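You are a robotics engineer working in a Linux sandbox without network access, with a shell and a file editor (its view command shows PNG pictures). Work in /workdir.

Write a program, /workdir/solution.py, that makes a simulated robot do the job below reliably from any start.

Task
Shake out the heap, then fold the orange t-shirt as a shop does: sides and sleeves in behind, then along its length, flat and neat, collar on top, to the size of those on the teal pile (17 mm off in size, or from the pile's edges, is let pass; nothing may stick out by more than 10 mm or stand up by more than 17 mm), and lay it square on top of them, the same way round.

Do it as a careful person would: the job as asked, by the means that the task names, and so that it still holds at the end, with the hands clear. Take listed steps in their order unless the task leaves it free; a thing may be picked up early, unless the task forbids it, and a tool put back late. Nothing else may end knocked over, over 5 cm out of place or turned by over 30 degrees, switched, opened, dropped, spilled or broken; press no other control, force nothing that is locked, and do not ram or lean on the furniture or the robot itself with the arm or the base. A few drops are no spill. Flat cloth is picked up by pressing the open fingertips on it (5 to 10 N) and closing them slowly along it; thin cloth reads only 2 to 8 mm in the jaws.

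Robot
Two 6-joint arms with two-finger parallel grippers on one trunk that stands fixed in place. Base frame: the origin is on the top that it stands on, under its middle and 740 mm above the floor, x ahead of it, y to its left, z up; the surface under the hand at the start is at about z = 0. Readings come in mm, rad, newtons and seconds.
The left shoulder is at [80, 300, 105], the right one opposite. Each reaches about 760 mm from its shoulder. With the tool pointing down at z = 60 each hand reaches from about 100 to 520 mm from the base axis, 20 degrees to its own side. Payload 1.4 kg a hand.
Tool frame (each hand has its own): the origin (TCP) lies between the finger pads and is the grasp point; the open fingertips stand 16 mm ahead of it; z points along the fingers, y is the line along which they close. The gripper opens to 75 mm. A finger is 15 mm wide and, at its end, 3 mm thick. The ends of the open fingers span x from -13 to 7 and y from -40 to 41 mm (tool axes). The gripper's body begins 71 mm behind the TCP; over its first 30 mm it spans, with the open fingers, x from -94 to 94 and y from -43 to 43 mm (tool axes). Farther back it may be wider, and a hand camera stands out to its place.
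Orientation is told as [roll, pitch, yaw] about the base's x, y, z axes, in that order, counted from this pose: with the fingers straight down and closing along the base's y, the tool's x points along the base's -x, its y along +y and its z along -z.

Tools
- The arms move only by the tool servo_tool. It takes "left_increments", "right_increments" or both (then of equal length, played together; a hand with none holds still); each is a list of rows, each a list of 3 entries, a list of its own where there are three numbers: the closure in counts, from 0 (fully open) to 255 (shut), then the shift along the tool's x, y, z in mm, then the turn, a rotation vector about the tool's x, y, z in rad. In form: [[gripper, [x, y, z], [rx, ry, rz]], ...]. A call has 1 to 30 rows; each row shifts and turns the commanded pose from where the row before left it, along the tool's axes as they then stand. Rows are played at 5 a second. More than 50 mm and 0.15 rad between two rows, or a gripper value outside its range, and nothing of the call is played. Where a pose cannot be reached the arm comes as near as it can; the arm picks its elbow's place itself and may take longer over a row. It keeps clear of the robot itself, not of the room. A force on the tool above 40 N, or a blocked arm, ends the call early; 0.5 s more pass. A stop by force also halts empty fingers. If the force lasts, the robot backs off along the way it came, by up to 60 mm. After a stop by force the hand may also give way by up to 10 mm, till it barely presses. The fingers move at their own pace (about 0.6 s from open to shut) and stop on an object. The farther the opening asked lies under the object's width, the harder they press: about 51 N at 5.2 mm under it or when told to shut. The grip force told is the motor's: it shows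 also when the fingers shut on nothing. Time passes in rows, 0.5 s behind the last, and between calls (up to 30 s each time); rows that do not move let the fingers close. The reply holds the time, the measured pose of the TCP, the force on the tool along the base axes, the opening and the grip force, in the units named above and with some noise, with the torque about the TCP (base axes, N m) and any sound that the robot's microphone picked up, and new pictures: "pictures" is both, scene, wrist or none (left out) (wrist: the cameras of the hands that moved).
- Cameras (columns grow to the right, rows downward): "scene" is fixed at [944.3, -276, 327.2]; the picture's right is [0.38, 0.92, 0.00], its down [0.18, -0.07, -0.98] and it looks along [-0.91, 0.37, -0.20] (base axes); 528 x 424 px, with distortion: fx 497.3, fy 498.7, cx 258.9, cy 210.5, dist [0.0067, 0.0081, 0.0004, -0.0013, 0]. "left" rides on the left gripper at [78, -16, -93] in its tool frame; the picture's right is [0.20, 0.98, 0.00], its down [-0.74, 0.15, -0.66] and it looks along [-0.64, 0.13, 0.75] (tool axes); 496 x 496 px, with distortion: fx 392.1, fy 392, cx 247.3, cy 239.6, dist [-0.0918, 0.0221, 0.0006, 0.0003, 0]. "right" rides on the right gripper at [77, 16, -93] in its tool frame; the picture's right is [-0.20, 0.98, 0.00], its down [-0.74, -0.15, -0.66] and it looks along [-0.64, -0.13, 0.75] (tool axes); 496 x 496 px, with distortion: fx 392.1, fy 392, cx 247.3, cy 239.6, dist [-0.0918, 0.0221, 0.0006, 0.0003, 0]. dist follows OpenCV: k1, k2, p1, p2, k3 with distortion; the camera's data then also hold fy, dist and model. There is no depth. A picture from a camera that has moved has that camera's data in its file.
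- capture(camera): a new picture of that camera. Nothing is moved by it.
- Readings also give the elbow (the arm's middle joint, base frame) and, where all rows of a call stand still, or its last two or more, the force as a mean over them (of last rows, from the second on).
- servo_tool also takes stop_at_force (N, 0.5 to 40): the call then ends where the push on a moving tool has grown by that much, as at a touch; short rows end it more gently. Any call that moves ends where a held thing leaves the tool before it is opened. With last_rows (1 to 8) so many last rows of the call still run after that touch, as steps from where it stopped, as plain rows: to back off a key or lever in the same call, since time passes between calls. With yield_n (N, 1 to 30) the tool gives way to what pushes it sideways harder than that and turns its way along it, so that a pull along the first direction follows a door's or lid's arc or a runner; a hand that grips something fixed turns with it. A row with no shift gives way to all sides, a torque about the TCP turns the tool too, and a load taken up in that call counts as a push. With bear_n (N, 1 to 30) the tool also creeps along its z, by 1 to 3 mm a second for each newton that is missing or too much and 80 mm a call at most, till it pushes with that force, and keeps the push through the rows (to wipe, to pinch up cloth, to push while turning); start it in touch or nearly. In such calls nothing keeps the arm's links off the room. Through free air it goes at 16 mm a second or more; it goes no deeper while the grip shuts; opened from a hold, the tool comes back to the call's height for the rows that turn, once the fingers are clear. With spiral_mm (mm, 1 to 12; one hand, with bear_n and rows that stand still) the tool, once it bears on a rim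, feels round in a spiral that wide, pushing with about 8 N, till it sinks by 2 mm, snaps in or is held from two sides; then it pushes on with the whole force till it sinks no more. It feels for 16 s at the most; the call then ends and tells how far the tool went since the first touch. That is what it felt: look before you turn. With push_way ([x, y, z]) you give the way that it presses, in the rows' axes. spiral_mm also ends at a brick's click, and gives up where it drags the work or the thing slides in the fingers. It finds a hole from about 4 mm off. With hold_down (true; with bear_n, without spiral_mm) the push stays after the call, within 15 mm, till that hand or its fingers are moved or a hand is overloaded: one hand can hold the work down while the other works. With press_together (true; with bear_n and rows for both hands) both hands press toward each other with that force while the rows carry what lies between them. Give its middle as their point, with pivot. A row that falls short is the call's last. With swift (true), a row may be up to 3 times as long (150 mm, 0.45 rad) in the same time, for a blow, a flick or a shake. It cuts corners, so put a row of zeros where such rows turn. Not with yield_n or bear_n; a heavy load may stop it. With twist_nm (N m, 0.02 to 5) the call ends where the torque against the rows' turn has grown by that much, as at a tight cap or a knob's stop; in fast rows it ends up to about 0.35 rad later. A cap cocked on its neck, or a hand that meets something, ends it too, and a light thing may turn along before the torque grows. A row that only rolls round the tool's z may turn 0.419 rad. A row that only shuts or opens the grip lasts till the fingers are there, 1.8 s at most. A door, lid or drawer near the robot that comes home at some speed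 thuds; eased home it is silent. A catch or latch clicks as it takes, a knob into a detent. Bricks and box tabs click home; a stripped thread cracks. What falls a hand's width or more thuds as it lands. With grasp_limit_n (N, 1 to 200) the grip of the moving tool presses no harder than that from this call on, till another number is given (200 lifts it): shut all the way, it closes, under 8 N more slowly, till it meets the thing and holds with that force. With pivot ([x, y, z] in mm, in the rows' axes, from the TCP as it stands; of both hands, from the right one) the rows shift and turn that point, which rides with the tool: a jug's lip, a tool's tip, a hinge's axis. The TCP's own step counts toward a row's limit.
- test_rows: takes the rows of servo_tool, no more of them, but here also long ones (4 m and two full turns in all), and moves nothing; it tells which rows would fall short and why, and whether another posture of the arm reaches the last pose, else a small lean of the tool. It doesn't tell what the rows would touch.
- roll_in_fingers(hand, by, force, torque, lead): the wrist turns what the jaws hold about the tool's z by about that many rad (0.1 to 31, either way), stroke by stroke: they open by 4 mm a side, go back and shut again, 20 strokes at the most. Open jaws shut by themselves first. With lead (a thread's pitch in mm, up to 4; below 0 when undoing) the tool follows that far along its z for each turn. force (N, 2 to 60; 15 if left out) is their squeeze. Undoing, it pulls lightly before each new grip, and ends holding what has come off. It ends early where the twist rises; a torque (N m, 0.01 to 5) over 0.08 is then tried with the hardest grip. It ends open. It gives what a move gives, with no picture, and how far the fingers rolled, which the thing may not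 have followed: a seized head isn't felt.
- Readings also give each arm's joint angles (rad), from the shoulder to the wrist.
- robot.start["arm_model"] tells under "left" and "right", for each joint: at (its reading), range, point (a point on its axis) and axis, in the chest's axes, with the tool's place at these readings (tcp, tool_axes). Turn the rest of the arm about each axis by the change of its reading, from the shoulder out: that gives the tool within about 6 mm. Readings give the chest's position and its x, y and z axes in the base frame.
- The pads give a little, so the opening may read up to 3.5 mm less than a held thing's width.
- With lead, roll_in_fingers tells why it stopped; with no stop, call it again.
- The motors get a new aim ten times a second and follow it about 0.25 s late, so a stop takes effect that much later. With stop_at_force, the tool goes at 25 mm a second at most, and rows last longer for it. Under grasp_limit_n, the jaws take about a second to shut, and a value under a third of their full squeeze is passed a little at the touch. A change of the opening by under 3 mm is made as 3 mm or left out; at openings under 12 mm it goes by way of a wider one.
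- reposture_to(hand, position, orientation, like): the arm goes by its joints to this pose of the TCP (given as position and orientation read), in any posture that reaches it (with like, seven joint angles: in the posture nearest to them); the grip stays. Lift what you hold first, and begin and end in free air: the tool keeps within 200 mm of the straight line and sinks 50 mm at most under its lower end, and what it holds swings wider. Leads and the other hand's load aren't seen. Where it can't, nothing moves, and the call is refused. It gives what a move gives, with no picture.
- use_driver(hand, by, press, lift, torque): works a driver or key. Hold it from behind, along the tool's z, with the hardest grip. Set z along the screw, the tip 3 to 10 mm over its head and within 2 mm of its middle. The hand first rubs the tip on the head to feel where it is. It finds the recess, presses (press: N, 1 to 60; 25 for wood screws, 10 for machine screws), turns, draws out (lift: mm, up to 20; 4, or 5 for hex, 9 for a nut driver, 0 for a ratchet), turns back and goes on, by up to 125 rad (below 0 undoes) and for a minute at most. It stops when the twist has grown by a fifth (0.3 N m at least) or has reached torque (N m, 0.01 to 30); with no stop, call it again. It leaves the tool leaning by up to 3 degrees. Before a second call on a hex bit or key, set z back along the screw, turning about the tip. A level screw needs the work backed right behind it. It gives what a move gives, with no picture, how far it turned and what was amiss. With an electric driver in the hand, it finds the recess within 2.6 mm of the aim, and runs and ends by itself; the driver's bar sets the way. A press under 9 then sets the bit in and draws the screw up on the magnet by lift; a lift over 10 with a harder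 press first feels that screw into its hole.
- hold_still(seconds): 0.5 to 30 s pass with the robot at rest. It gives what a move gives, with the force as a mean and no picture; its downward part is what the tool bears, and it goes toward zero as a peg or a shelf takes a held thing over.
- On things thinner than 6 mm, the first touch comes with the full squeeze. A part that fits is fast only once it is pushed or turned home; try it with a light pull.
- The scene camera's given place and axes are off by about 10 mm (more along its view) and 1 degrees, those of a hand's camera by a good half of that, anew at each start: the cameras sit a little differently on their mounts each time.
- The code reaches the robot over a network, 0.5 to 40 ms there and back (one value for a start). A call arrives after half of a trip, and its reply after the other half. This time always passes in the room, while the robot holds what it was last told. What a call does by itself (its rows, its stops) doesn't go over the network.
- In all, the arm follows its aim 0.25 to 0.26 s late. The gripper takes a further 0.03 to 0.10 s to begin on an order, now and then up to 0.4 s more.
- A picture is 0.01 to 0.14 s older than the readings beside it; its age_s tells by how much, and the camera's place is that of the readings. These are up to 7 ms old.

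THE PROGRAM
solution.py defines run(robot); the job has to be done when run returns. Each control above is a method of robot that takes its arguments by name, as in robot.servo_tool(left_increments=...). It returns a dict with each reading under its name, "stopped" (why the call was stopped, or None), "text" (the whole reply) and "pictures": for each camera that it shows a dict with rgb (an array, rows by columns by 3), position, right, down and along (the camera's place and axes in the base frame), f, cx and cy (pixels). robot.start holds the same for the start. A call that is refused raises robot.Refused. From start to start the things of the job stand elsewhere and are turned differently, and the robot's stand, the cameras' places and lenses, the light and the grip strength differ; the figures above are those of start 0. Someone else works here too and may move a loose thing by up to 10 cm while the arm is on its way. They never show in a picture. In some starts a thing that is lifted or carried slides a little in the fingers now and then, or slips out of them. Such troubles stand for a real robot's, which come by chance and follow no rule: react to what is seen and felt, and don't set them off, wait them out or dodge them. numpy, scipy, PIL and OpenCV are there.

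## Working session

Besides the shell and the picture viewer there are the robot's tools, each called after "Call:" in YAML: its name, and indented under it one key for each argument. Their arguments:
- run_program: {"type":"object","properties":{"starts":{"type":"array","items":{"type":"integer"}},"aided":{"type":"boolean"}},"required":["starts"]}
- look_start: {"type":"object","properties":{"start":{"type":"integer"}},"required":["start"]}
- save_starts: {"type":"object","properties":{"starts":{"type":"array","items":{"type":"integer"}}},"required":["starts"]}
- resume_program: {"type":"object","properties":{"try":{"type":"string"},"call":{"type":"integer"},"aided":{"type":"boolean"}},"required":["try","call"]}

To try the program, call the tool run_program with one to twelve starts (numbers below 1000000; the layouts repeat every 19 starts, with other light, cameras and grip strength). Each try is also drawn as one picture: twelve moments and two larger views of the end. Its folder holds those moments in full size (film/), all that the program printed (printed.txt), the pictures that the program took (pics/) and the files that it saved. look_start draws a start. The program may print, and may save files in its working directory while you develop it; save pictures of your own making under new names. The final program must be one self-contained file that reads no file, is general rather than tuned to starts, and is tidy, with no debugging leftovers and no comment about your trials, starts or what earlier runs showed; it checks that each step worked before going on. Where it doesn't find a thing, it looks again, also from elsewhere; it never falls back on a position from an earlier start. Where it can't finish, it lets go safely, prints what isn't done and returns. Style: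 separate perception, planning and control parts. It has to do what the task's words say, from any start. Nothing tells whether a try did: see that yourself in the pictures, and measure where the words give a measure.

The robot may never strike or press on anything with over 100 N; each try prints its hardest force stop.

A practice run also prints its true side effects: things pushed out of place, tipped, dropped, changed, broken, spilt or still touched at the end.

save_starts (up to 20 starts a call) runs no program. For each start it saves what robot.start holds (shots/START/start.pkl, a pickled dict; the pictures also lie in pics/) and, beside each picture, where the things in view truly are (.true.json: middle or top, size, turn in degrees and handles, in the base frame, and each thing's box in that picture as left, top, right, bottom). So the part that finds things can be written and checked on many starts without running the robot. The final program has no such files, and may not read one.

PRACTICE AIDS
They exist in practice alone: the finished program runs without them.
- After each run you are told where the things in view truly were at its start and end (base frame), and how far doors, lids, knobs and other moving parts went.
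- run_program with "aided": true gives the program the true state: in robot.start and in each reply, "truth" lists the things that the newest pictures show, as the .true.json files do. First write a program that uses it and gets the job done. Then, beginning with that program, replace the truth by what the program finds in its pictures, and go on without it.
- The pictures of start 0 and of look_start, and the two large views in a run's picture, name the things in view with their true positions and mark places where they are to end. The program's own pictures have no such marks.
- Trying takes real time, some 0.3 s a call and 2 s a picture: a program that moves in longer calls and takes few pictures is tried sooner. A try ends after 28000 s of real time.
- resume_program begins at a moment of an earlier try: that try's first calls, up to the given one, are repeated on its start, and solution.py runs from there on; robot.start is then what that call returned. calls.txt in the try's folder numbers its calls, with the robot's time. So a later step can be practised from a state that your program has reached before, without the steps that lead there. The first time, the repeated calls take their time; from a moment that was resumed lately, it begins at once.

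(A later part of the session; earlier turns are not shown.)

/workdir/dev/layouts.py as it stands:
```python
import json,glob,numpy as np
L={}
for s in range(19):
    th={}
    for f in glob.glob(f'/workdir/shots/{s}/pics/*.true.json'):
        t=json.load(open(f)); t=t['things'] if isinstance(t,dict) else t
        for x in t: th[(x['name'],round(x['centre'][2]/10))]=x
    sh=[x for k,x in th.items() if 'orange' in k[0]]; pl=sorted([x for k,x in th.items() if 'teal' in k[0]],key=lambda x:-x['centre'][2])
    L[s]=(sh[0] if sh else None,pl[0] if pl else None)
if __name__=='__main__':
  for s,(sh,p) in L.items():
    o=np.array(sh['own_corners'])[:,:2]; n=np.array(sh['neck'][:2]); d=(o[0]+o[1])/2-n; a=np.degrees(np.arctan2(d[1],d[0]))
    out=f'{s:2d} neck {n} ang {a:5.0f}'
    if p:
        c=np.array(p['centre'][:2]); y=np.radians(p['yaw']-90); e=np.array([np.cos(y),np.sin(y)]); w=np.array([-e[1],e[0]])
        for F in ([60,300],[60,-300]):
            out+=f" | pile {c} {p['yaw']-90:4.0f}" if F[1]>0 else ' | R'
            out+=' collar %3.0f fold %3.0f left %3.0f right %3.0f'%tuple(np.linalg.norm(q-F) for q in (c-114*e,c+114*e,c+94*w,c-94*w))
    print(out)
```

```bash
cd /workdir && wc -l src/*.py && cat dev/mk.sh && cat src/a_head.py && cat src/f_job.py
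```

```text
   189 src/a_head.py
   192 src/b2_plan.py
   233 src/b3_moves.py
   108 src/b4_room.py
   397 src/b_percept.py
   222 src/c_control.py
   155 src/e_skills.py
   275 src/f_job.py
   139 src/x_dev.py
  1910 total
#!/bin/bash
cd /workdir; F="src/a_head.py src/b_percept.py src/b2_plan.py src/b3_moves.py src/b4_room.py src/c_control.py src/e_skills.py src/f_job.py"
if [ $# -gt 0 ]; then cat $F src/x_dev.py "$@" > solution.py; else cat $F > solution.py; fi; python3 -m py_compile solution.py; date
"""Fold the orange t-shirt as a shop does and lay it on the teal pile."""
import itertools
from dataclasses import dataclass, replace

import cv2
import numpy as np
from scipy.spatial.transform import Rotation

HANDS = ("left", "right")
UP = np.array([0.0, 0.0, 1.0])
TOOL_DOWN = np.diag([-1.0, 1.0, -1.0])
TIP = np.array([0.0, 0.0, 16.0])        # the point between the fingertips, tool axes
FULL_OPEN = 75.0


class Trouble(Exception):
    """A step that could not be done."""


# ---------------------------------------------------------------- geometry

def cross(a, b):
    return np.stack([a[..., 1] * b[..., 2] - a[..., 2] * b[..., 1],
                     a[..., 2] * b[..., 0] - a[..., 0] * b[..., 2],
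                     a[..., 0] * b[..., 1] - a[..., 1] * b[..., 0]], -1)


def turn(vector):
    """Rotation matrix of a rotation vector."""
    return cv2.Rodrigues(np.asarray(vector, float))[0]


def turn_between(first, second):
    """Rotation vector, in the outer frame, that takes one orientation to another."""
    return Rotation.from_matrix(second @ first.T).as_rotvec()


def unit(vector):
    return np.asarray(vector, float) / np.linalg.norm(vector)


def heading(angle):
    return np.array([np.cos(angle), np.sin(angle)])


def bearing(vector):
    return float(np.arctan2(vector[1], vector[0]))


def wrap(angle):
    return (angle + np.pi) % (2 * np.pi) - np.pi


def lifted(point, z):
    return np.array([point[0], point[1], z], float)


@dataclass
class Frame:
    """A frame on the table. For a shirt, u runs from the collar to the hem and v across."""
    origin: np.ndarray
    angle: float

    @property
    def axes(self):
        return np.array([heading(self.angle), heading(self.angle + np.pi / 2)])

    def world(self, uv):
        return np.asarray(uv, float) @ self.axes + self.origin

    def local(self, xy):
        return (np.asarray(xy, float)[..., :2] - self.origin) @ self.axes.T

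    def at(self, uv, angle=0.0):
        """The frame that lies at this place of this one, turned by an angle."""
        return Frame(self.world(uv), self.angle + angle)

    def toward(self, other, steps):
        """Even steps from this frame to another, both included."""
        ends = (np.r_[frame.origin, frame.angle] for frame in (self, other))
        return [Frame(row[:2], row[2]) for row in np.linspace(*ends, steps + 1)]


@dataclass
class Piece:
    """Folded cloth: a rectangle about the origin of its frame, with the collar toward -u."""
    frame: Frame
    length: float
    width: float

    @property
    def outline(self):
        return np.array([[1, 1], [-1, 1], [-1, -1], [1, -1]]) * [self.length, self.width] / 2

    @property
    def collar(self):
        return self.frame.at([-self.length / 2, 0])


def nearest_edge(points, polygon):
    """For each point: distance outside the nearest edge's line, its normal, and the plain distance."""
    along = np.roll(polygon, -1, 0) - polygon
    offset = points[:, None] - polygon
    share = np.clip((offset * along).sum(2) / (along * along).sum(1), 0, 1)
    offset = offset - share[..., None] * along
    distance = np.linalg.norm(offset, axis=2)
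    row, edge = np.arange(len(points)), distance.argmin(1)
    normal = np.c_[along[edge, 1], -along[edge, 0]]
    normal /= np.linalg.norm(normal, axis=1)[:, None]
    return (offset[row, edge] * normal).sum(1), normal, distance[row, edge]


class Arm:
    """Kinematics of one arm, as its motors read it and as it truly stands.

    The errors are: joint offsets (6), the camera's shift and turn on its mount (6),
    the foot's shift (3) and tilt (2), and the gains of the first four joints (4).
    """
    JOINTS = [0, 1, 3, 4, 5, 6]
    SPREAD = np.r_[0.015, 0.015, 0.02, 0.05, 0.04, 0.06, 4, 4, 7, [0.012] * 3, [25] * 3, [0.005] * 2, [0.005] * 4]
    USUAL = np.r_[0, 0.006, -0.003, np.zeros(11), 3, 0, -0.013, 0, 0.0065, 0.0054, 0]
    FLEX = np.array([0, 0.0010, 0.0025, 0.0035, 0.005, 0.007])     # rad for each N m of weight
    PLAY = 0.004                                                   # rad
    MASSES = np.array([1.2, 1.0, 1.3])
    STIFFNESS = np.array([80.0, 80, 80, 10, 10, 10])               # N m for each rad
    REACH = 781.0                                                  # of the fingertips, from the foot

    def __init__(self, model, chest):
        self.home = np.array(model["at"])[self.JOINTS]
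        self.limits = np.array(model["range"])[self.JOINTS]
        self.limits[1, 0] = -0.7            # the elbow stays off what is behind the robot
        self.limits[2, 0] = 0.45            # a straight arm follows its aim badly
        self.points = np.array(model["point"])[self.JOINTS] + chest
        self.axes = np.array([unit(model["axis"][j]) for j in self.JOINTS])
        self.tcp = np.array(model["tcp"]) + chest
        self.tool = Rotation.from_matrix(np.array(model["tool_axes"]).T).as_matrix()
        self.foot = self.points[0, :2]
        self.errors = self.USUAL

    def chain(self, q):
        """TCP, tool axes, joint points and joint axes by the motors' readings."""
        rotation, shift, points, axes = np.eye(3), np.zeros(3), [], []
        for point, axis, angle in zip(self.points, self.axes, q - self.home):
            points.append(rotation @ point + shift)
            axes.append(rotation @ axis)
            rotation = rotation @ turn(axis * angle)
            shift = points[-1] - rotation @ point
        return rotation @ self.tcp + shift, rotation @ self.tool, np.array(points), np.array(axes)

    def posture(self, q, chain=None):
        """All that the errors' effect depends on at these readings."""
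        tcp, _, points, axes = chain or self.chain(q)
        centres = np.array([points[1] + points[2], points[2] + points[3], points[4] + tcp]) / 2
        borne = np.arange(6)[:, None] <= np.array([1, 2, 5])
        lever = (cross(centres - points[:, None], -0.0098 * UP) * axes[:, None]).sum(2)
        return q, points, axes, (lever * borne) @ self.MASSES

    def correction(self, posture, errors=None):
        """Rotation and shift that take the hand from where it is read to where it is."""
        errors = self.errors if errors is None else errors
        q, points, axes, torque = posture
        slip = errors[:6] + self.FLEX * torque + np.r_[errors[17:21], 0, 0] * (q - self.home)
        rotation = turn([errors[15], errors[16], 0])
        shift = points[0] - rotation @ points[0] + errors[12:15]
        for point, axis, angle in zip(points, axes, slip):
            fixed = rotation @ point + shift
            rotation = rotation @ turn(axis * angle)
            shift = fixed - rotation @ point
        return rotation, shift

    def true_pose(self, q):
        """Where the fingertips are, and the tool's axes."""
        tcp, tool, _, _ = chain = self.chain(q)
        rotation, shift = self.correction(self.posture(q, chain))
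        return rotation @ (tcp + tool @ TIP) + shift, rotation @ tool

    def pressing(self, q, newtons):
        """Readings to ask for so that the soft joints, held at q, push the fingertips down with this force."""
        tcp, tool, points, axes = self.chain(q)
        return q + cross(axes, tcp + tool @ TIP - points) @ (-newtons * UP) / 1000 / self.STIFFNESS

    def overreach(self, point):
        """The part of the way from the foot to this point that lies beyond the arm's reach."""
        way = point[:2] - self.foot - self.errors[12:14]
        return way * max(0.0, 1 - self.REACH / np.linalg.norm(way))

    def seed(self, tip, roll):
        """Readings from which the solver finds the usual posture for this place."""
        return np.array([bearing(tip[:2] - self.foot) * self.axes[0, 2], 0.3, 1.7, 0.9, 1.57, np.clip(roll, -3, 3)])


# ---------------------------------------------------------------- the job

class Job:
    """The steps in their order. Each looks first, has a few tries, and checks what it did."""
    TRIES = 3

    def __init__(self, robot):
        self.driver = Driver(robot)
        self.eyes = Eyes(self.driver)
        self.hands = Hands(self.driver, self.eyes)
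        self.postures = self.driver.postures
        self.room = self.pile = None
        self.shirt, self.folded = None, []      # the shirt's frame and its folded sides, till it is folded in half
        self.packet = self.toes = None

    def steps(self):
        return [("finding the shirt and the pile", self.survey),
                ("laying the shirt out within reach", self.spread_out),
                *(("folding in a side and its sleeve", lambda side=side: self.fold_side(side)) for side in SideFold.ORDER),
                ("folding the shirt along its length", self.fold_in_half),
                ("turning it the same way round as the pile", self.turn_packet),
                ("laying it on the pile", self.lay_on_pile),
                ("flattening it square on the pile", self.finish)]

    # ---- looking

    def survey(self):
        """Look over the table, find the flat shirt and calibrate both arms on it; then find the pile."""
        arms, views = self.driver.arms, []
        for _ in range(self.TRIES):
            views += self.eyes.sweep()
            shirt, _, _ = match_outline(whole_table(views, CLOTH_Z), OUTLINE, np.radians(np.arange(-180, 180, 4)))
            if shirt is not None:
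                corners = shirt.world([[410, 140], [410, -140], [120, 190], [120, -190]])
                views += self.eyes.study("right", corners) + self.eyes.study("left", corners)
                self.shirt, misfit = calibrate(arms, views, self.eyes.learn_fingers(views), shirt)
                if misfit < 3.0:
                    break
                for arm in arms.values():
                    arm.errors = Arm.USUAL
                views = []
        else:
            raise Trouble("no orange shirt was found lying open")
        self.room = Room(arms, self.shirt)
        self.find_pile(rough_pile(views))

    def find_pile(self, guess):
        for _ in range(self.TRIES):
            guess = guess or rough_pile(self.eyes.sweep())
            if guess is not None:
                views = self.eyes.look_round(guess.origin)
                self.pile = fit_pile(views, guess)
                if self.pile and np.linalg.norm(self.pile.frame.origin - guess.origin) < 30:
                    self.room.set_pile(self.pile)
                    self.postures.obstacles = pile_as_balls(self.pile)
                    return
                guess = rough_pile(views)
        raise Trouble("the teal pile was not found")

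    def find_cloth(self, guess, outline, z):
        """Look at the cloth where it should be, and farther afield if it isn't all there. Returns frame and views."""
        low, high = outline.min(0), outline.max(0)
        middle, spread = (low + high) / 2, np.maximum((high - low) / 2 - [110, 170], [0, 0])
        spots = [middle + spread * way for way in ([-1, -1], [1, -1], [1, 1], [-1, 1])[:4 if spread[1] else 2]]
        angles, frame = guess.angle + np.radians(np.arange(-40, 41, 4)), guess
        for _ in range(self.TRIES):
            views = self.eyes.look_over(frame.world(spots))
            found, agreement, cover = match_outline(whole_table(views, z), outline, angles)
            if agreement > 0.8 and cover > 0.65 and np.linalg.norm(found.world(middle) - frame.world(middle)) < 50:
                return found, views
            if found is None:
                found = match_outline(whole_table(self.eyes.sweep(), z), outline, angles)[0]
            frame = found or frame
        raise Trouble("the shirt does not lie as it should")

    def find_shirt(self):
        frame, views = self.find_cloth(self.shirt, shirt_outline(self.folded), CLOTH_Z)
        self.shirt = refit(views, frame, self.folded)
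        return views

    def find_strip(self):
        """The shirt with both sides folded in, as wide as it is at the shoulders."""
        points = cloth_points(self.find_shirt(), self.shirt, 5.5)
        strip = fit_piece(points, self.shirt.angle)
        low, high = side_edges(points, strip.collar, [CollarFold.GRIP_U + 4])[0]
        aside = (low + high) / 2
        return Piece(strip.frame.at([0, aside / 2], -aside / strip.length), strip.length, high - low)

    def find_packet(self):
        frame, views = self.find_cloth(self.packet.frame, self.packet.outline, 12.0)
        views += [self.eyes.look_at(other_hand(self.eyes.handiest(frame.origin)), frame.origin)]
        self.packet = fit_piece(cloth_points(views, frame, 12.0), frame.angle)

    # ---- bringing the cloth within reach

    def slide_to(self, piece, end, z, force):
        slide = plan_slide(self.postures, piece, end, z)
        if slide is None:
            raise Trouble("no hand can slide the shirt")
        self.hands.slide(slide, force)

    def place_shirt(self, strains):
        """Slide the open shirt to where these moves are easy. Returns False if there is no such place."""
        for _ in range(self.TRIES):
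            if worst_strain(strains, self.postures, self.shirt, 12.0) < 12.0:
                break
            outline = shirt_outline(self.folded)
            place = self.room.best_place(self.shirt, outline, np.linspace(-0.3, 0.3, 7), np.arange(-160, 161, 20), strains, 20.0)
            if place is None or np.abs(place.world(outline) - self.shirt.world(outline)).max() < 25:
                return place is not None
            low, high = np.clip([outline.min(0), outline.max(0)], [0, -166], [434, 166])
            self.slide_to(Piece(self.shirt.at((low + high) / 2), *(high - low)), place.at((low + high) / 2), CLOTH_Z, 6.0)
            self.shirt = place
            self.find_shirt()
        return True

    def spread_out(self):
        """Put the shirt where all its folds can be made, or else both side folds."""
        self.find_shirt()
        sides = [side_strain(side) for side in SideFold.ORDER]
        self.place_shirt(sides + [collar_strain(436.0, 178.0, 201.0)]) or self.place_shirt(sides)

    def place_strip(self):
        """Slide the strip to where both hands can fold it."""
        for _ in range(self.TRIES):
            strip = self.find_strip()
            strains = [collar_strain(strip.length, strip.width)]
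            now = worst_strain(strains, self.postures, strip.frame, 300.0)
            place = now > 10 and self.room.best_place(strip.frame, strip.outline, np.linspace(-0.9, 0.9, 13),
                                                      np.arange(-200, 201, 25), strains, min(45.0, now - 8))
            if not place:
                return strip
            self.slide_to(strip, place, 8.0, 7.0)
            self.shirt = place.at(strip.frame.local(self.shirt.origin))
        return self.find_strip()

    # ---- folding

    def fold_side(self, side):
        fold = SideFold(side)
        for attempt in range(self.TRIES):
            if attempt:
                self.find_shirt()
            self.place_shirt([side_strain(side)])
            if self.take_sleeve_over(fold) and self.press_side(fold):
                return
        raise Trouble("the sleeve could not be taken over")

    def take_sleeve_over(self, fold):
        driver, hands, shirt = self.driver, self.hands, self.shirt
        hand = fold.plan(self.postures, shirt, hands.FEASIBLE)[1]
        view, = self.eyes.look_from(hands.prepare({hand: fold.outline(shirt)}, 55.0))
        sleeve, agreement = find_part([view], shirt, fold.sleeve, 75, 24, 0.2, cell=1.0)
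        if agreement < 0.5:
            return False
        landed = hands.pinch(hand, lambda share_open: fold.grip(sleeve, share_open))
        tip, tool = driver.pose(hand)
        held = hands.holding(1.0, hands=[hand])
        if held:
            dragged = Frame(shirt.origin + tip[:2] - landed, shirt.angle)
            driver.follow({hand: fold.course(dragged, sleeve, tool, tip[:2], sleeve.local(landed), 16)})
        hands.let_go(hand, -fold.onward @ shirt.axes * held)
        return held

    def press_side(self, fold):
        """Check the new fold and pat it flat. Returns False if the side still lies open."""
        side, stations = fold.side, np.linspace(25, 415, 8)
        views = self.eyes.look_over(self.shirt.world([[110, 20 * side], [340, 20 * side]]))
        self.shirt = refit(views, self.shirt, self.folded + [side])
        edge = side * side_edges(cloth_points(views, self.shirt, 8.0), self.shirt, stations)[:, int(side > 0)]
        if edge.max() > fold.line + 45:
            return False
        self.folded.append(side)
        along = np.c_[stations, np.polyval(np.polyfit(stations, edge, 1), stations) - 12][::-1]
        spots = np.vstack([along, [[100, 15], [120, -35], [160, -5]]]) * [1, side]
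        self.hands.pat(self.shirt.world(spots), CLOTH_Z, 35.0 + 10 * len(self.folded))
        return True

    def fold_in_half(self):
        hands = self.hands
        for _ in range(self.TRIES):
            strip = self.place_strip()
            fold = CollarFold(strip)
            hands.begin(fold.outline())
            if hands.nip(fold) and hands.holding(1.0):
                break
            hands.slip_out(fold.held)
        else:
            raise Trouble("the shoulders could not be taken")
        arch = fold.arch(32)
        if not hands.move(goals_of(arch)):
            raise Trouble("the arms were stopped over the fold")
        hands.slip_out({hand: course[-1] for hand, course in arch.items()})
        self.packet = Piece(strip.frame.at([strip.length / 2 - 90, 0], np.pi), 226.0, strip.width + 4)
        self.find_packet()
        if abs(self.packet.length - self.pile.length) > 45:
            raise Trouble("the fold did not halve the shirt")

    # ---- stacking

    def turn_packet(self):
        """Turn the packet on the table till its collar is toward the robot and both hands can carry it."""
        for attempt in range(self.TRIES + 1):
            packet = self.packet
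            if self.toes is None:
                turned = replace(packet, frame=Frame(packet.frame.origin, self.pile.frame.angle / 4 - 0.45))
                self.toes = Carry.best_toes(Postures(self.driver.arms), turned, self.pile)
            if self.toes is None:
                raise Trouble("the pile is out of reach")
            strains = [carry_strain(packet, self.pile, self.toes)]
            now = worst_strain(strains, self.postures, packet.frame, 300.0)
            place = now > 25 and attempt < self.TRIES and self.room.best_place(
                packet.frame, packet.outline, wrap(np.arange(-0.75, 0.35, 0.15) - packet.frame.angle),
                np.arange(-120, 121, 30), [tolerant(strains[0], 0.1)], min(80.0, now - 15))
            if not place:
                return
            self.slide_to(packet, place.at([0, 0], 0.085 * (place.angle - packet.frame.angle)), 8.0, 8.0)
            self.packet = replace(packet, frame=place)
            self.find_packet()

    def lay_on_pile(self):
        hands = self.hands
        for attempt in range(self.TRIES):
            self.find_pile(self.pile.frame)
            self.find_packet()
            self.turn_packet()
            carry = Carry(self.driver.arms, self.packet, self.pile, self.toes)
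            hands.begin(carry.outline())
            if hands.scoop(carry) and hands.holding(3.5 if attempt < self.TRIES - 1 else 1.0):
                break
            hands.slip_out(carry.held)
        else:
            raise Trouble("the folded shirt could not be taken up")
        hands.bias = {hand: np.zeros(3) for hand in HANDS}
        low, up = carry.slack(carry.held, 65.0), carry.slack(carry.held, carry.HEIGHT)
        over, near = carry.slack(carry.laid, carry.HEIGHT), carry.slack(carry.laid, PILE_TOP + 60)
        for first, second, steps in ((carry.held, low, 6), (low, up, 6), (up, over, 20), (over, near, 5)):
            if not hands.glide(first, second, steps) or not hands.holding(1.0):
                raise Trouble("the folded shirt was lost on the way")
        hands.correct({hand: jaws.goal() for hand, jaws in near.items()}, (1, 1, 1))
        hands.glide(near, carry.laid, 6)
        hands.slip_out(carry.laid)

    def finish(self):
        pile = self.pile
        self.eyes.park(*HANDS)
        for force in (6.0, 10.0, 14.0, None):
            views = self.eyes.look_round(pile.frame.origin)
            bumps = peaks(height_map(views, pile.frame, np.arange(PILE_TOP, PILE_TOP + 56, 1.5)), PILE_TOP + 28, 24.0)[:9]
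            if len(bumps) == 0 or force is None:
                break
            self.hands.pat(pile.frame.world(bumps[:, :2]), PILE_TOP + 10, 60.0, force)
        self.eyes.park(*HANDS)
        uv = footprint(views, pile.frame, ORANGE, np.arange(PILE_TOP + 6, PILE_TOP + 30, 4))
        if len(uv) < 5000:
            raise Trouble("the shirt does not lie on the pile")
        beyond = np.r_[-uv.min(0), uv.max(0)] - np.tile([pile.length, pile.width], 2) / 2
        print("The shirt lies on the pile, %.0f by %.0f mm; its edges are at most %.0f mm off the pile's."
              % (*np.ptp(uv, axis=0), np.abs(beyond).max()))
        if np.abs(beyond).max() > 17:
            raise Trouble("the shirt does not lie square")


def run(robot):
    job = Job(robot)
    steps = job.steps()
    for number, (_, step) in enumerate(steps):
        try:
            step()
        except (Trouble, robot.Refused) as trouble:
            print(f"Stopped: {trouble}. Not done: " + "; ".join(name for name, _ in steps[number:]) + ".")
            job.hands.put_down()
            return
```

```bash
cd /workdir && cat src/e_skills.py && cat src/x_dev.py && cat dev/e27.py
```

```text
class Hands:
    """What the hands do to cloth: pinch, scoop, let go, pat and slide."""
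    FEASIBLE = 110.0

    def __init__(self, driver, eyes):
        self.driver, self.eyes, self.postures = driver, eyes, driver.postures
        self.flipped, self.bias = (), {}

    def paths(self, courses, start=None):
        """Joint paths along goals, with the fingers' order and the corrections found for this move."""
        fitted = {hand: [(goal.flipped() if hand in self.flipped else goal).shifted(self.bias[hand]) for goal in course]
                  for hand, course in courses.items()}
        return self.postures.follow(fitted, start or self.driver.aim)[0]

    def move(self, courses, push=0.0):
        """Follow goals, pressing down with so many newtons. Returns whether that ran to its end."""
        arms = self.driver.arms
        return self.driver.play({hand: [(arms[hand].pressing(q, push), opening) for q, opening in path]
                                 for hand, path in self.paths(courses).items()})

    def glide(self, first, second, steps):
        return self.move(goals_of({hand: first[hand].toward(second[hand], steps) + [second[hand]] for hand in first}))

    def correct(self, goals, axes=(1, 1, 0)):
        """Aim the next moves off by most of what the hands now miss these goals by."""
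        for hand, goal in goals.items():
            self.bias[hand] = self.bias[hand] + 0.7 * np.clip(goal.tip - self.driver.pose(hand)[0], -12, 12) * axes

    def prepare(self, outline, height=70.0):
        """Choose the postures for a move and park the idle hand. Returns the readings above its beginning."""
        self.eyes.park(*(hand for hand in HANDS if hand not in outline))
        cost, q, self.flipped = self.postures.search(outline, self.driver.aim)
        if cost > self.FEASIBLE:
            raise Trouble("the arms cannot reach")
        self.bias = {hand: np.zeros(3) for hand in HANDS}
        rising = {hand: [course[0].shifted(z * UP) for z in (height / 2, height)] for hand, course in outline.items()}
        return {hand: path[-1][0] for hand, path in self.paths(rising, {**self.driver.aim, **q}).items()}

    def begin(self, outline, height=70.0):
        """Bring the hands to hover over the beginning of a move."""
        first = {hand: course[0] for hand, course in outline.items()}
        lowest = height + min(goal.tip[2] for goal in first.values())
        if not self.driver.travel(self.prepare(outline, height), {hand: goal.opening for hand, goal in first.items()}, lowest):
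            raise Trouble("the way was blocked")

    def descend(self, goals, last=14.0):
        """Come down to just over these goals, and take out what the hands miss them by."""
        arrived = self.move({hand: [goal.shifted(z * UP) for z in (45, 30, last, last)] for hand, goal in goals.items()})
        self.correct(goals)
        return arrived

    def holding(self, thinnest, thickest=np.inf, hands=HANDS):
        return all(thinnest < self.driver.width(hand) < thickest for hand in hands)

    def pinch(self, hand, grip):
        """Press the open fingertips on the cloth and close them slowly. Returns where the inner one landed."""
        self.descend({hand: grip(1.0)})
        self.move({hand: [grip(1.0)]})
        self.move({hand: [grip(1.0)] * 2}, 7.0)
        outward = unit(grip(1.0).tip - grip(0.0).tip)
        landed = self.driver.pose(hand)[0] - outward * self.driver.width(hand) / 2
        self.move({hand: [grip(share).shifted(-8 * outward) for share in (*np.linspace(1, 0, 7)[1:], 0)]}, 7.0)
        return landed[:2]

    def nip(self, fold):
        """Stand the outer fingers on the table beside the cloth's edges, close them over those, and lift a little."""
        shut = {hand: replace(jaws.moved(-6), opening=0.0) for hand, jaws in fold.open.items()}
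        return (self.descend({hand: jaws.goal() for hand, jaws in fold.open.items()})
                and self.move(goals_of({hand: [jaws.moved(0, 6), jaws, jaws] for hand, jaws in fold.open.items()}), 0.5)
                and self.move(goals_of({hand: jaws.toward(shut[hand], 6) + [shut[hand]]
                                        for hand, jaws in fold.open.items()}), 1.0)
                and self.glide(shut, fold.held, 3))

    def scoop(self, carry):
        """Slide the lower fingers under the packet's sides, close the upper ones down on it, and lift a little."""
        def course(poses):
            return goals_of({hand: [pose[hand] for pose in poses] for hand in HANDS})

        going_in = [carry.scooping(share) for share in (0, *np.linspace(0, 1, 8), 1)]
        closing = [carry.scooping(1, 0, share) for share in (*np.linspace(1, 0, 8)[1:], 0)]
        return (self.descend({hand: jaws.goal() for hand, jaws in going_in[0].items()}, 10.0)
                and self.move(course(going_in), 0.5) and self.move(course(closing), 2.0)
                and self.glide(carry.scooping(1, 3, 0), carry.held, 4))

    def slip_out(self, poses, out=45.0, rise=6.0):
        """Open the upper fingers and draw the lower ones out from under the cloth's sides."""
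        courses = {}
        for hand, jaws in poses.items():
            wide = replace(jaws.opened(26.0), care=1.0)
            away = replace(wide, u=wide.u - out * np.sin(wide.toe + wide.skew), v=wide.v + out * np.cos(wide.toe + wide.skew),
                           z=wide.z + rise)
            courses[hand] = jaws.toward(wide, 2) + [wide] + wide.toward(away, 6) + away.toward(away.moved(5, 70), 2)
        self.move(goals_of(courses))

    def let_go(self, hand, way):
        """Open a pinch and draw the fingers back out of the cloth."""
        driver = self.driver
        driver.play({hand: driver.still(hand, 2, 34.0)})
        back = driver.aimed(hand)[0] + lifted(30 * way, 15)
        driver.follow({hand: driver.straight(hand, back, 4) + driver.straight(hand, back + 50 * UP, 1)})

    def pat(self, points, z, height, force=6.0):
        """Press the cloth flat at these points, with the hand that reaches them best."""
        driver, options = self.driver, []
        for hand in HANDS:
            arm, stands, total = driver.arms[hand], [], 0.0
            for point in points:
                goal = Goal(lifted(point, z), [(TOOL_Y, cross(UP, lifted(unit(point - arm.foot), 0)), 60), (TOOL_Z, -UP, 20)])
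                q, miss, cost = self.postures.solve({hand: goal}, {hand: arm.seed(point, 0.0)}, stay=1.0)
                total += min(10 * miss + cost, 100)
                if 10 * miss + cost < 40:
                    stands.append((goal.tip, q[hand]))
            options.append((total, hand, stands))
        _, hand, stands = min(options, key=lambda option: option[0])
        arm, path = driver.arms[hand], []
        for tip, low in stands:
            tool = arm.true_pose(low)[1]
            wishes = [(TOOL_Y, tool[:, 1], 60), (TOOL_Z, tool[:, 2], 20)]
            near, middle, top = (self.postures.solve({hand: Goal(tip + up * UP, wishes)}, {hand: low})[0][hand]
                                 for up in (6, 0.45 * height, height))
            press = arm.pressing(low, force)
            path += [(q, 20.0) for q in (top, top, middle, near, press, press, middle, top)]
        self.eyes.park(other_hand(hand))
        if path and driver.travel({hand: path[0][0]}, {hand: 20.0}, z + height + 25):
            driver.play({hand: path})

    def slide(self, slide, force):
        """Press on the cloth and take it along over the table."""
        self.begin(slide.outline())
        steps = int(max(np.linalg.norm(slide.end.origin - slide.start.origin) / 12,
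                        abs(slide.end.angle - slide.start.angle) * slide.radius / 12)) + 2
        courses = slide.courses(steps)
        if (self.descend({hand: course[0] for hand, course in courses.items()}, 25.0)
                and self.move({hand: [course[0].shifted(8 * UP)] for hand, course in courses.items()})):
            self.move({hand: course[:1] + course + course[-1:] for hand, course in courses.items()}, force)
        self.rise(*courses)

    def rise(self, *hands):
        driver = self.driver
        tips = {hand: driver.pose(hand)[0] for hand in hands}
        driver.follow({hand: [goal for up in (5, 35, 75) for goal in driver.straight(hand, tip + up * UP, 1)]
                       for hand, tip in tips.items()})

    def put_down(self):
        """Lower what the hands may hold, open them and go clear."""
        driver = self.driver
        tips = {hand: driver.aimed(hand)[0] for hand in HANDS if driver.opening[hand] < 5}
        if tips:
            driver.follow({hand: driver.straight(hand, lifted(tip, min(tip[2], PILE_TOP + 25)), 8) for hand, tip in tips.items()})
            driver.play({hand: driver.still(hand, 3, 30.0) for hand in tips})
            driver.follow({hand: driver.straight(hand, driver.aimed(hand)[0] - 45 * driver.aimed(hand)[1][:, 2], 5) for hand in tips})
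            self.rise(*tips)
        self.eyes.park(*HANDS)


# ================================================================ DEV OVERLAY
import pickle, time, os, sys, re, traceback
np.set_printoptions(precision=1, suppress=True, linewidth=200)
T0 = time.time()
LOG = open('log.txt', 'w')
START = int(re.findall(r'start(\d+)', os.getcwd())[-1]) if 'start' in os.getcwd() else -1
NCALL, PICS, JOB = [0], set(), [None]
def say(*a):
    print(*a, file=LOG, flush=True)
def things(reply, name='orange'):
    t = reply.get('truth') or []
    t = t['things'] if isinstance(t, dict) else t
    return [x for x in t if name in x['name']]
def fmt(f):
    if isinstance(f, Piece): return fmt(f.frame) + ' %.0fx%.0f' % (f.length, f.width)
    return '(%.0f,%.0f,%.2f)' % (*f.origin, f.angle) if isinstance(f, Frame) else str(f)
def callers(n=5):
    f, out = sys._getframe(2), []
    while f and len(out) < n:
        if f.f_code.co_name not in ('wrapped', '<listcomp>', '<lambda>', 'play'): out.append(f.f_code.co_name)
        f = f.f_back
    return out
_play = Driver.play
def play(self, paths, pictures='none', *a, **k):
    who = callers()
    if pictures == 'none' and who[0] != 'travel' and PICS & set(who[:4]): pictures = 'both'
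    ok = _play(self, paths, pictures, *a, **k)
    r = self.reply
    for h in paths:
        p, R = self.pose(h); c, _ = self.aimed(h)
        say(f"  [{NCALL[0]}] {'<'.join(who[:3]):28s} t={r['clock']:.1f} real={time.time()-T0:.0f} {h[0]} aim{c} off{p-c} z{np.round(R[:,2]*100).astype(int)} F{np.array(r[h+'_wrist_force'])} e={self.joints(h)[2]:.2f} w={r[h+'_gripper_width']}", '' if ok else 'FAIL %s %s' % (r['stopped'], [x for x in r['text'].split('\n') if 'reach' in x]))
    if not ok: say('R FAIL', NCALL[0], '<'.join(who[:3]), r['stopped'], [x for x in r['text'].split('\n') if 'reach' in x])
    return ok
Driver.play = play
class Counted:
    def __init__(s, r): s.r = r; s.start = r.start; s.Refused = r.Refused
    def __getattr__(s, n):
        def f(*a, **k):
            NCALL[0] += 1
            return getattr(s.r, n)(*a, **k)
        return f
def tell(frame, tag):
    for x in things(JOB[0].driver.reply):
        say('R  ', tag, 'own', np.c_[frame.local(np.array(x['own_corners'])), np.array(x['own_corners'])[:, 2]].round().astype(int).tolist(), 'neck', frame.local(x['neck']).round(), 'top', x['top_z'], 'open', x['lies_open'])
def draw(views, frame, name, z=8, ur=(-60, 500), vr=(-300, 300), us=(0, 217, 434)):
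    t = TopView(views, frame, ur, vr, z, 1.0); im = t.rgb.copy()
    for v in (-94.5, 94.5): im[::6, int(v - vr[0])] = (0, 0, 255)
    for u in us: im[int(u - ur[0]), ::6] = (0, 0, 255)
    cv2.imwrite(name + '.png', im[..., ::-1])
def draw_piece(views, frame, name, z): draw(views, frame, name, z, (-180, 180), (-170, 170), (-114.5, 114.5))
def after(owner, name, fn):
    old = owner[name] if isinstance(owner, dict) else getattr(owner, name)
    def wrapped(*a, **k):
        r = old(*a, **k); fn(r, *a, **k); return r
    owner.__setitem__(name, wrapped) if isinstance(owner, dict) else setattr(owner, name, wrapped)
G = globals(); LAST = {}
def W(): return [JOB[0].driver.width(h) for h in HANDS]
def keep(name, views):
    pickle.dump([(v.rgb, v.labels, v.lens, v.distortion, v.camera()) for v in views], open(name + '.pkl', 'wb'))
def _shirt(r, job):
    say('R shirt', NCALL[0], fmt(job.shirt), job.folded, [tuple(e) for e in side_edges(cloth_points(r, job.shirt, 6), job.shirt, (20, 60, 120, 200, 280, 350, 420)).astype(int).tolist()] if job.folded else '')
    draw(r, job.shirt, 'v%03d_shirt' % NCALL[0], 5); tell(job.shirt, 'shirt')
def _packet(r, job):
    say('R packet', NCALL[0], fmt(job.packet)); draw_piece(LAST['pts'], job.packet.frame, 'v%03d_packet' % NCALL[0], 15); tell(job.packet.frame, 'packet')
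def _pile(r, views, frame):
    say('R pile', NCALL[0], fmt(r), [(r.frame.local(x['centre']).round().tolist(), round(float(np.degrees(wrap(np.radians(x['yaw'] - 90) - r.frame.angle))), 1)) for x in things(JOB[0].driver.reply, 'teal')] if r else '')
    if r: draw_piece(views, r.frame, 'v_pile', 36); keep('pile', views)
def extent(p, name):
    rows = [p[np.abs(p[:, 0] - u) < 4, 1] for u in (-85, -60, -30, 0, 40, 85)]; cols = [p[np.abs(p[:, 1] - v) < 4, 0] for v in (-70, 0, 70)]
    c, s, a = cv2.minAreaRect(np.float32(p)); a = (a + 45) % 90 - 45
    say('R', name, 'box u', p[:, 0].min(), p[:, 0].max(), 'v', p[:, 1].min(), p[:, 1].max(), 'rect', np.round(c), np.round(sorted(s)), round(a, 1), 'sides', [(int(r.min()), int(r.max())) for r in rows if len(r)], 'ends', [(int(r.min()), int(r.max())) for r in cols if len(r)])
def _foot(r, views, frame, label, *a):
    if label == ORANGE and len(r):
        extent(r, 'FINAL'); draw_piece(views, frame, 'v%03d_final' % NCALL[0], 60); tell(frame, 'final'); keep('final', views)
after(Job, 'find_shirt', _shirt); after(Job, 'find_packet', _packet); after(G, 'fit_pile', _pile); after(G, 'footprint', _foot)
def _height(r, views, frame, zs):
    col = np.zeros((260, 230), np.uint8)
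    for u, v, z in r: col[int(u + 130):int(u + 132), int(v + 115):int(v + 117)] = np.clip((z - zs[0] - 3) / 45 * 255, 1, 255)
    im = cv2.applyColorMap(col, cv2.COLORMAP_TURBO); im[col == 0] = 0
    cv2.imwrite('h%03d.png' % NCALL[0], np.vstack([TopView(views, frame, (-130, 130), (-115, 115), zs[0] + 22, 1.0).rgb[..., ::-1], im])); keep('h%03d' % NCALL[0], views)
    say('R   height', NCALL[0], len(r), len(r) and np.percentile(r[:, 2], [5, 50, 95, 99.5, 100]), peaks(r, 0, 24)[:3].round().astype(int).tolist(), 'true', [x['top_z'] for x in things(JOB[0].driver.reply)])
after(G, 'height_map', _height)
after(G, 'cloth_points', lambda r, views, *a: LAST.update(pts=views))
after(Job, 'find_strip', lambda r, job: say('R strip', fmt(r)))
after(G, 'match_outline', lambda r, *a: say('   match', fmt(r[0]), round(r[1], 2), round(r[2], 2)))
after(G, 'find_part', lambda r, v, shirt, *a, **k: say('R   sleeve', shirt.local(r[0].world(a[0])) - a[0], round(r[0].angle - shirt.angle, 2), round(r[1], 2)))
after(G, 'calibrate', lambda r, *a: say('R calibrated', fmt(r[0]), round(r[1], 2)))
after(G, 'plan_slide', lambda r, p, piece, end, z: say('R slide', NCALL[0], fmt(piece.frame), '->', fmt(end), r and {h: (p.round().tolist(), round(l, 1)) for h, (p, l) in r.presses.items()}))
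after(Hands, 'pinch', lambda r, *a: say('R   pinch', NCALL[0], W())); after(Hands, 'nip', lambda r, *a: say('R   nip', NCALL[0], r, W()))
after(Hands, 'scoop', lambda r, h, c: say('R   scoop', NCALL[0], r, W(), JOB[0].toes))
after(Hands, 'prepare', lambda r, h, o, *a: say('R   plan', callers()[1:3], round(h.postures.search(o, h.driver.aim)[0]), h.flipped))
def side_views(piece, z, name):
    job = JOB[0]; d = job.driver; ims = []
    for frame, side, far in ((piece.frame, -1, piece.width / 2), (piece.frame.at([0, 0], np.pi / 2), 1, piece.length / 2), (piece.frame, 1, piece.width / 2)):
        opts = []
        for h in HANDS:
            for u in (-100, 100):
                g = Jaws(frame, side, u, far + 110, z + 45, 1.4, toe=-np.sign(u) * 0, opening=75.).goal()
                for gg in (g, g.flipped()):
                    for c, q, fl in d.postures.beginnings(h, [gg], 25):
                        tip, tool = d.arms[h].true_pose(q); eye = tip + tool @ job.eyes.mount[h][0]; ax = tool @ job.eyes.mount[h][1]
                        loc = ax.T @ (lifted(piece.frame.origin, z) - eye); opts.append((abs(loc[1] / loc[2] + .25) + c / 100, h, q))
        if opts and min(o[0] for o in opts) < .6:
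            _, h, q = min(opts, key=lambda o: o[0]); job.eyes.park(other_hand(h)); d.travel({h: q}, {h: 75.}, z + 130, 'wrist')
            ims.append(np.rot90(d.reply['pictures'][h]['rgb'], 1 if d.pose(h)[1][2, 1] > 0 else -1)); job.hands.rise(h); job.eyes.park(h)
    if ims: cv2.imwrite(name + '.png', np.hstack(ims)[..., ::-1])
_survey = Job.survey
def survey(job):
    f = f'/workdir/cache/{START}.pkl'
    if not os.path.exists(f):
        _survey(job); pickle.dump((job.driver.robot.start, {h: job.driver.arms[h].errors for h in HANDS}, (job.shirt.origin, job.shirt.angle), job.eyes.fingers), open(f, 'wb')); return
    _, e, sh, job.eyes.fingers = pickle.load(open(f, 'rb'))
    for h in HANDS: job.driver.arms[h].errors = e[h]
    job.shirt = Frame(*sh); job.room = Room(job.driver.arms, job.shirt); job.eyes.park(*HANDS)
    exec(open('/workdir/dev/layouts.py').read().split('if __name__')[0], LAST); p = LAST['L'][START % 19][1]
    job.find_pile(Frame(np.array(p['centre'][:2]), np.radians(p['yaw'] - 90)))
Job.survey = survey
def state(job): return dict(start=job.driver.robot.start, errors={h: job.driver.arms[h].errors for h in HANDS}, fingers=job.eyes.fingers, shirt=(job.shirt.origin, job.shirt.angle), folded=list(job.folded), table=job.room.table, toes=job.toes, **{k: v and (v.frame.origin, v.frame.angle, v.length, v.width) for k, v in (('pile', job.pile), ('packet', job.packet))})
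HOOKS, RESUME, STOP = {}, None, 99
def run(robot):
    r, first = Counted(robot), 0
    if robot.start['clock'] > 0:
        s = pickle.load(open(f'/workdir/runs/{RESUME[0]}/state{RESUME[1]}.pkl', 'rb')); first = RESUME[1]; r.start = s['start']
    job = JOB[0] = Job(r); d = job.driver
    if first:
        d.reply = robot.start; job.eyes.fingers = s['fingers']; job.shirt = Frame(*s['shirt']); job.folded = s['folded']; job.toes = s['toes']
        for h in HANDS: d.arms[h].errors = s['errors'][h]; d.take_up(h); d.opening[h] = d.width(h)
        job.pile, job.packet = (v and Piece(Frame(v[0], v[1]), v[2], v[3]) for v in (s['pile'], s['packet']))
        job.room = Room(d.arms, job.shirt); job.room.table = s['table']; job.room.set_pile(job.pile); d.postures.obstacles = pile_as_balls(job.pile)
    HOOKS.get('init', lambda j: 0)(job)
    for k, (name, step) in list(enumerate(job.steps()))[first:STOP]:
        if k: pickle.dump(state(job), open(f'state{k}.pkl', 'wb'))
        say('R == step', k, name, 'at call', NCALL[0], 't', round(d.reply['clock']), 'real', round(time.time() - T0))
        try:
            step(); HOOKS.get(k, lambda j: 0)(job)
        except Exception as e:
            say('R TROUBLE', repr(e), '' if isinstance(e, Trouble) else traceback.format_exc()); print('TROUBLE', repr(e)); job.hands.put_down(); return
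PICS |= set()
```

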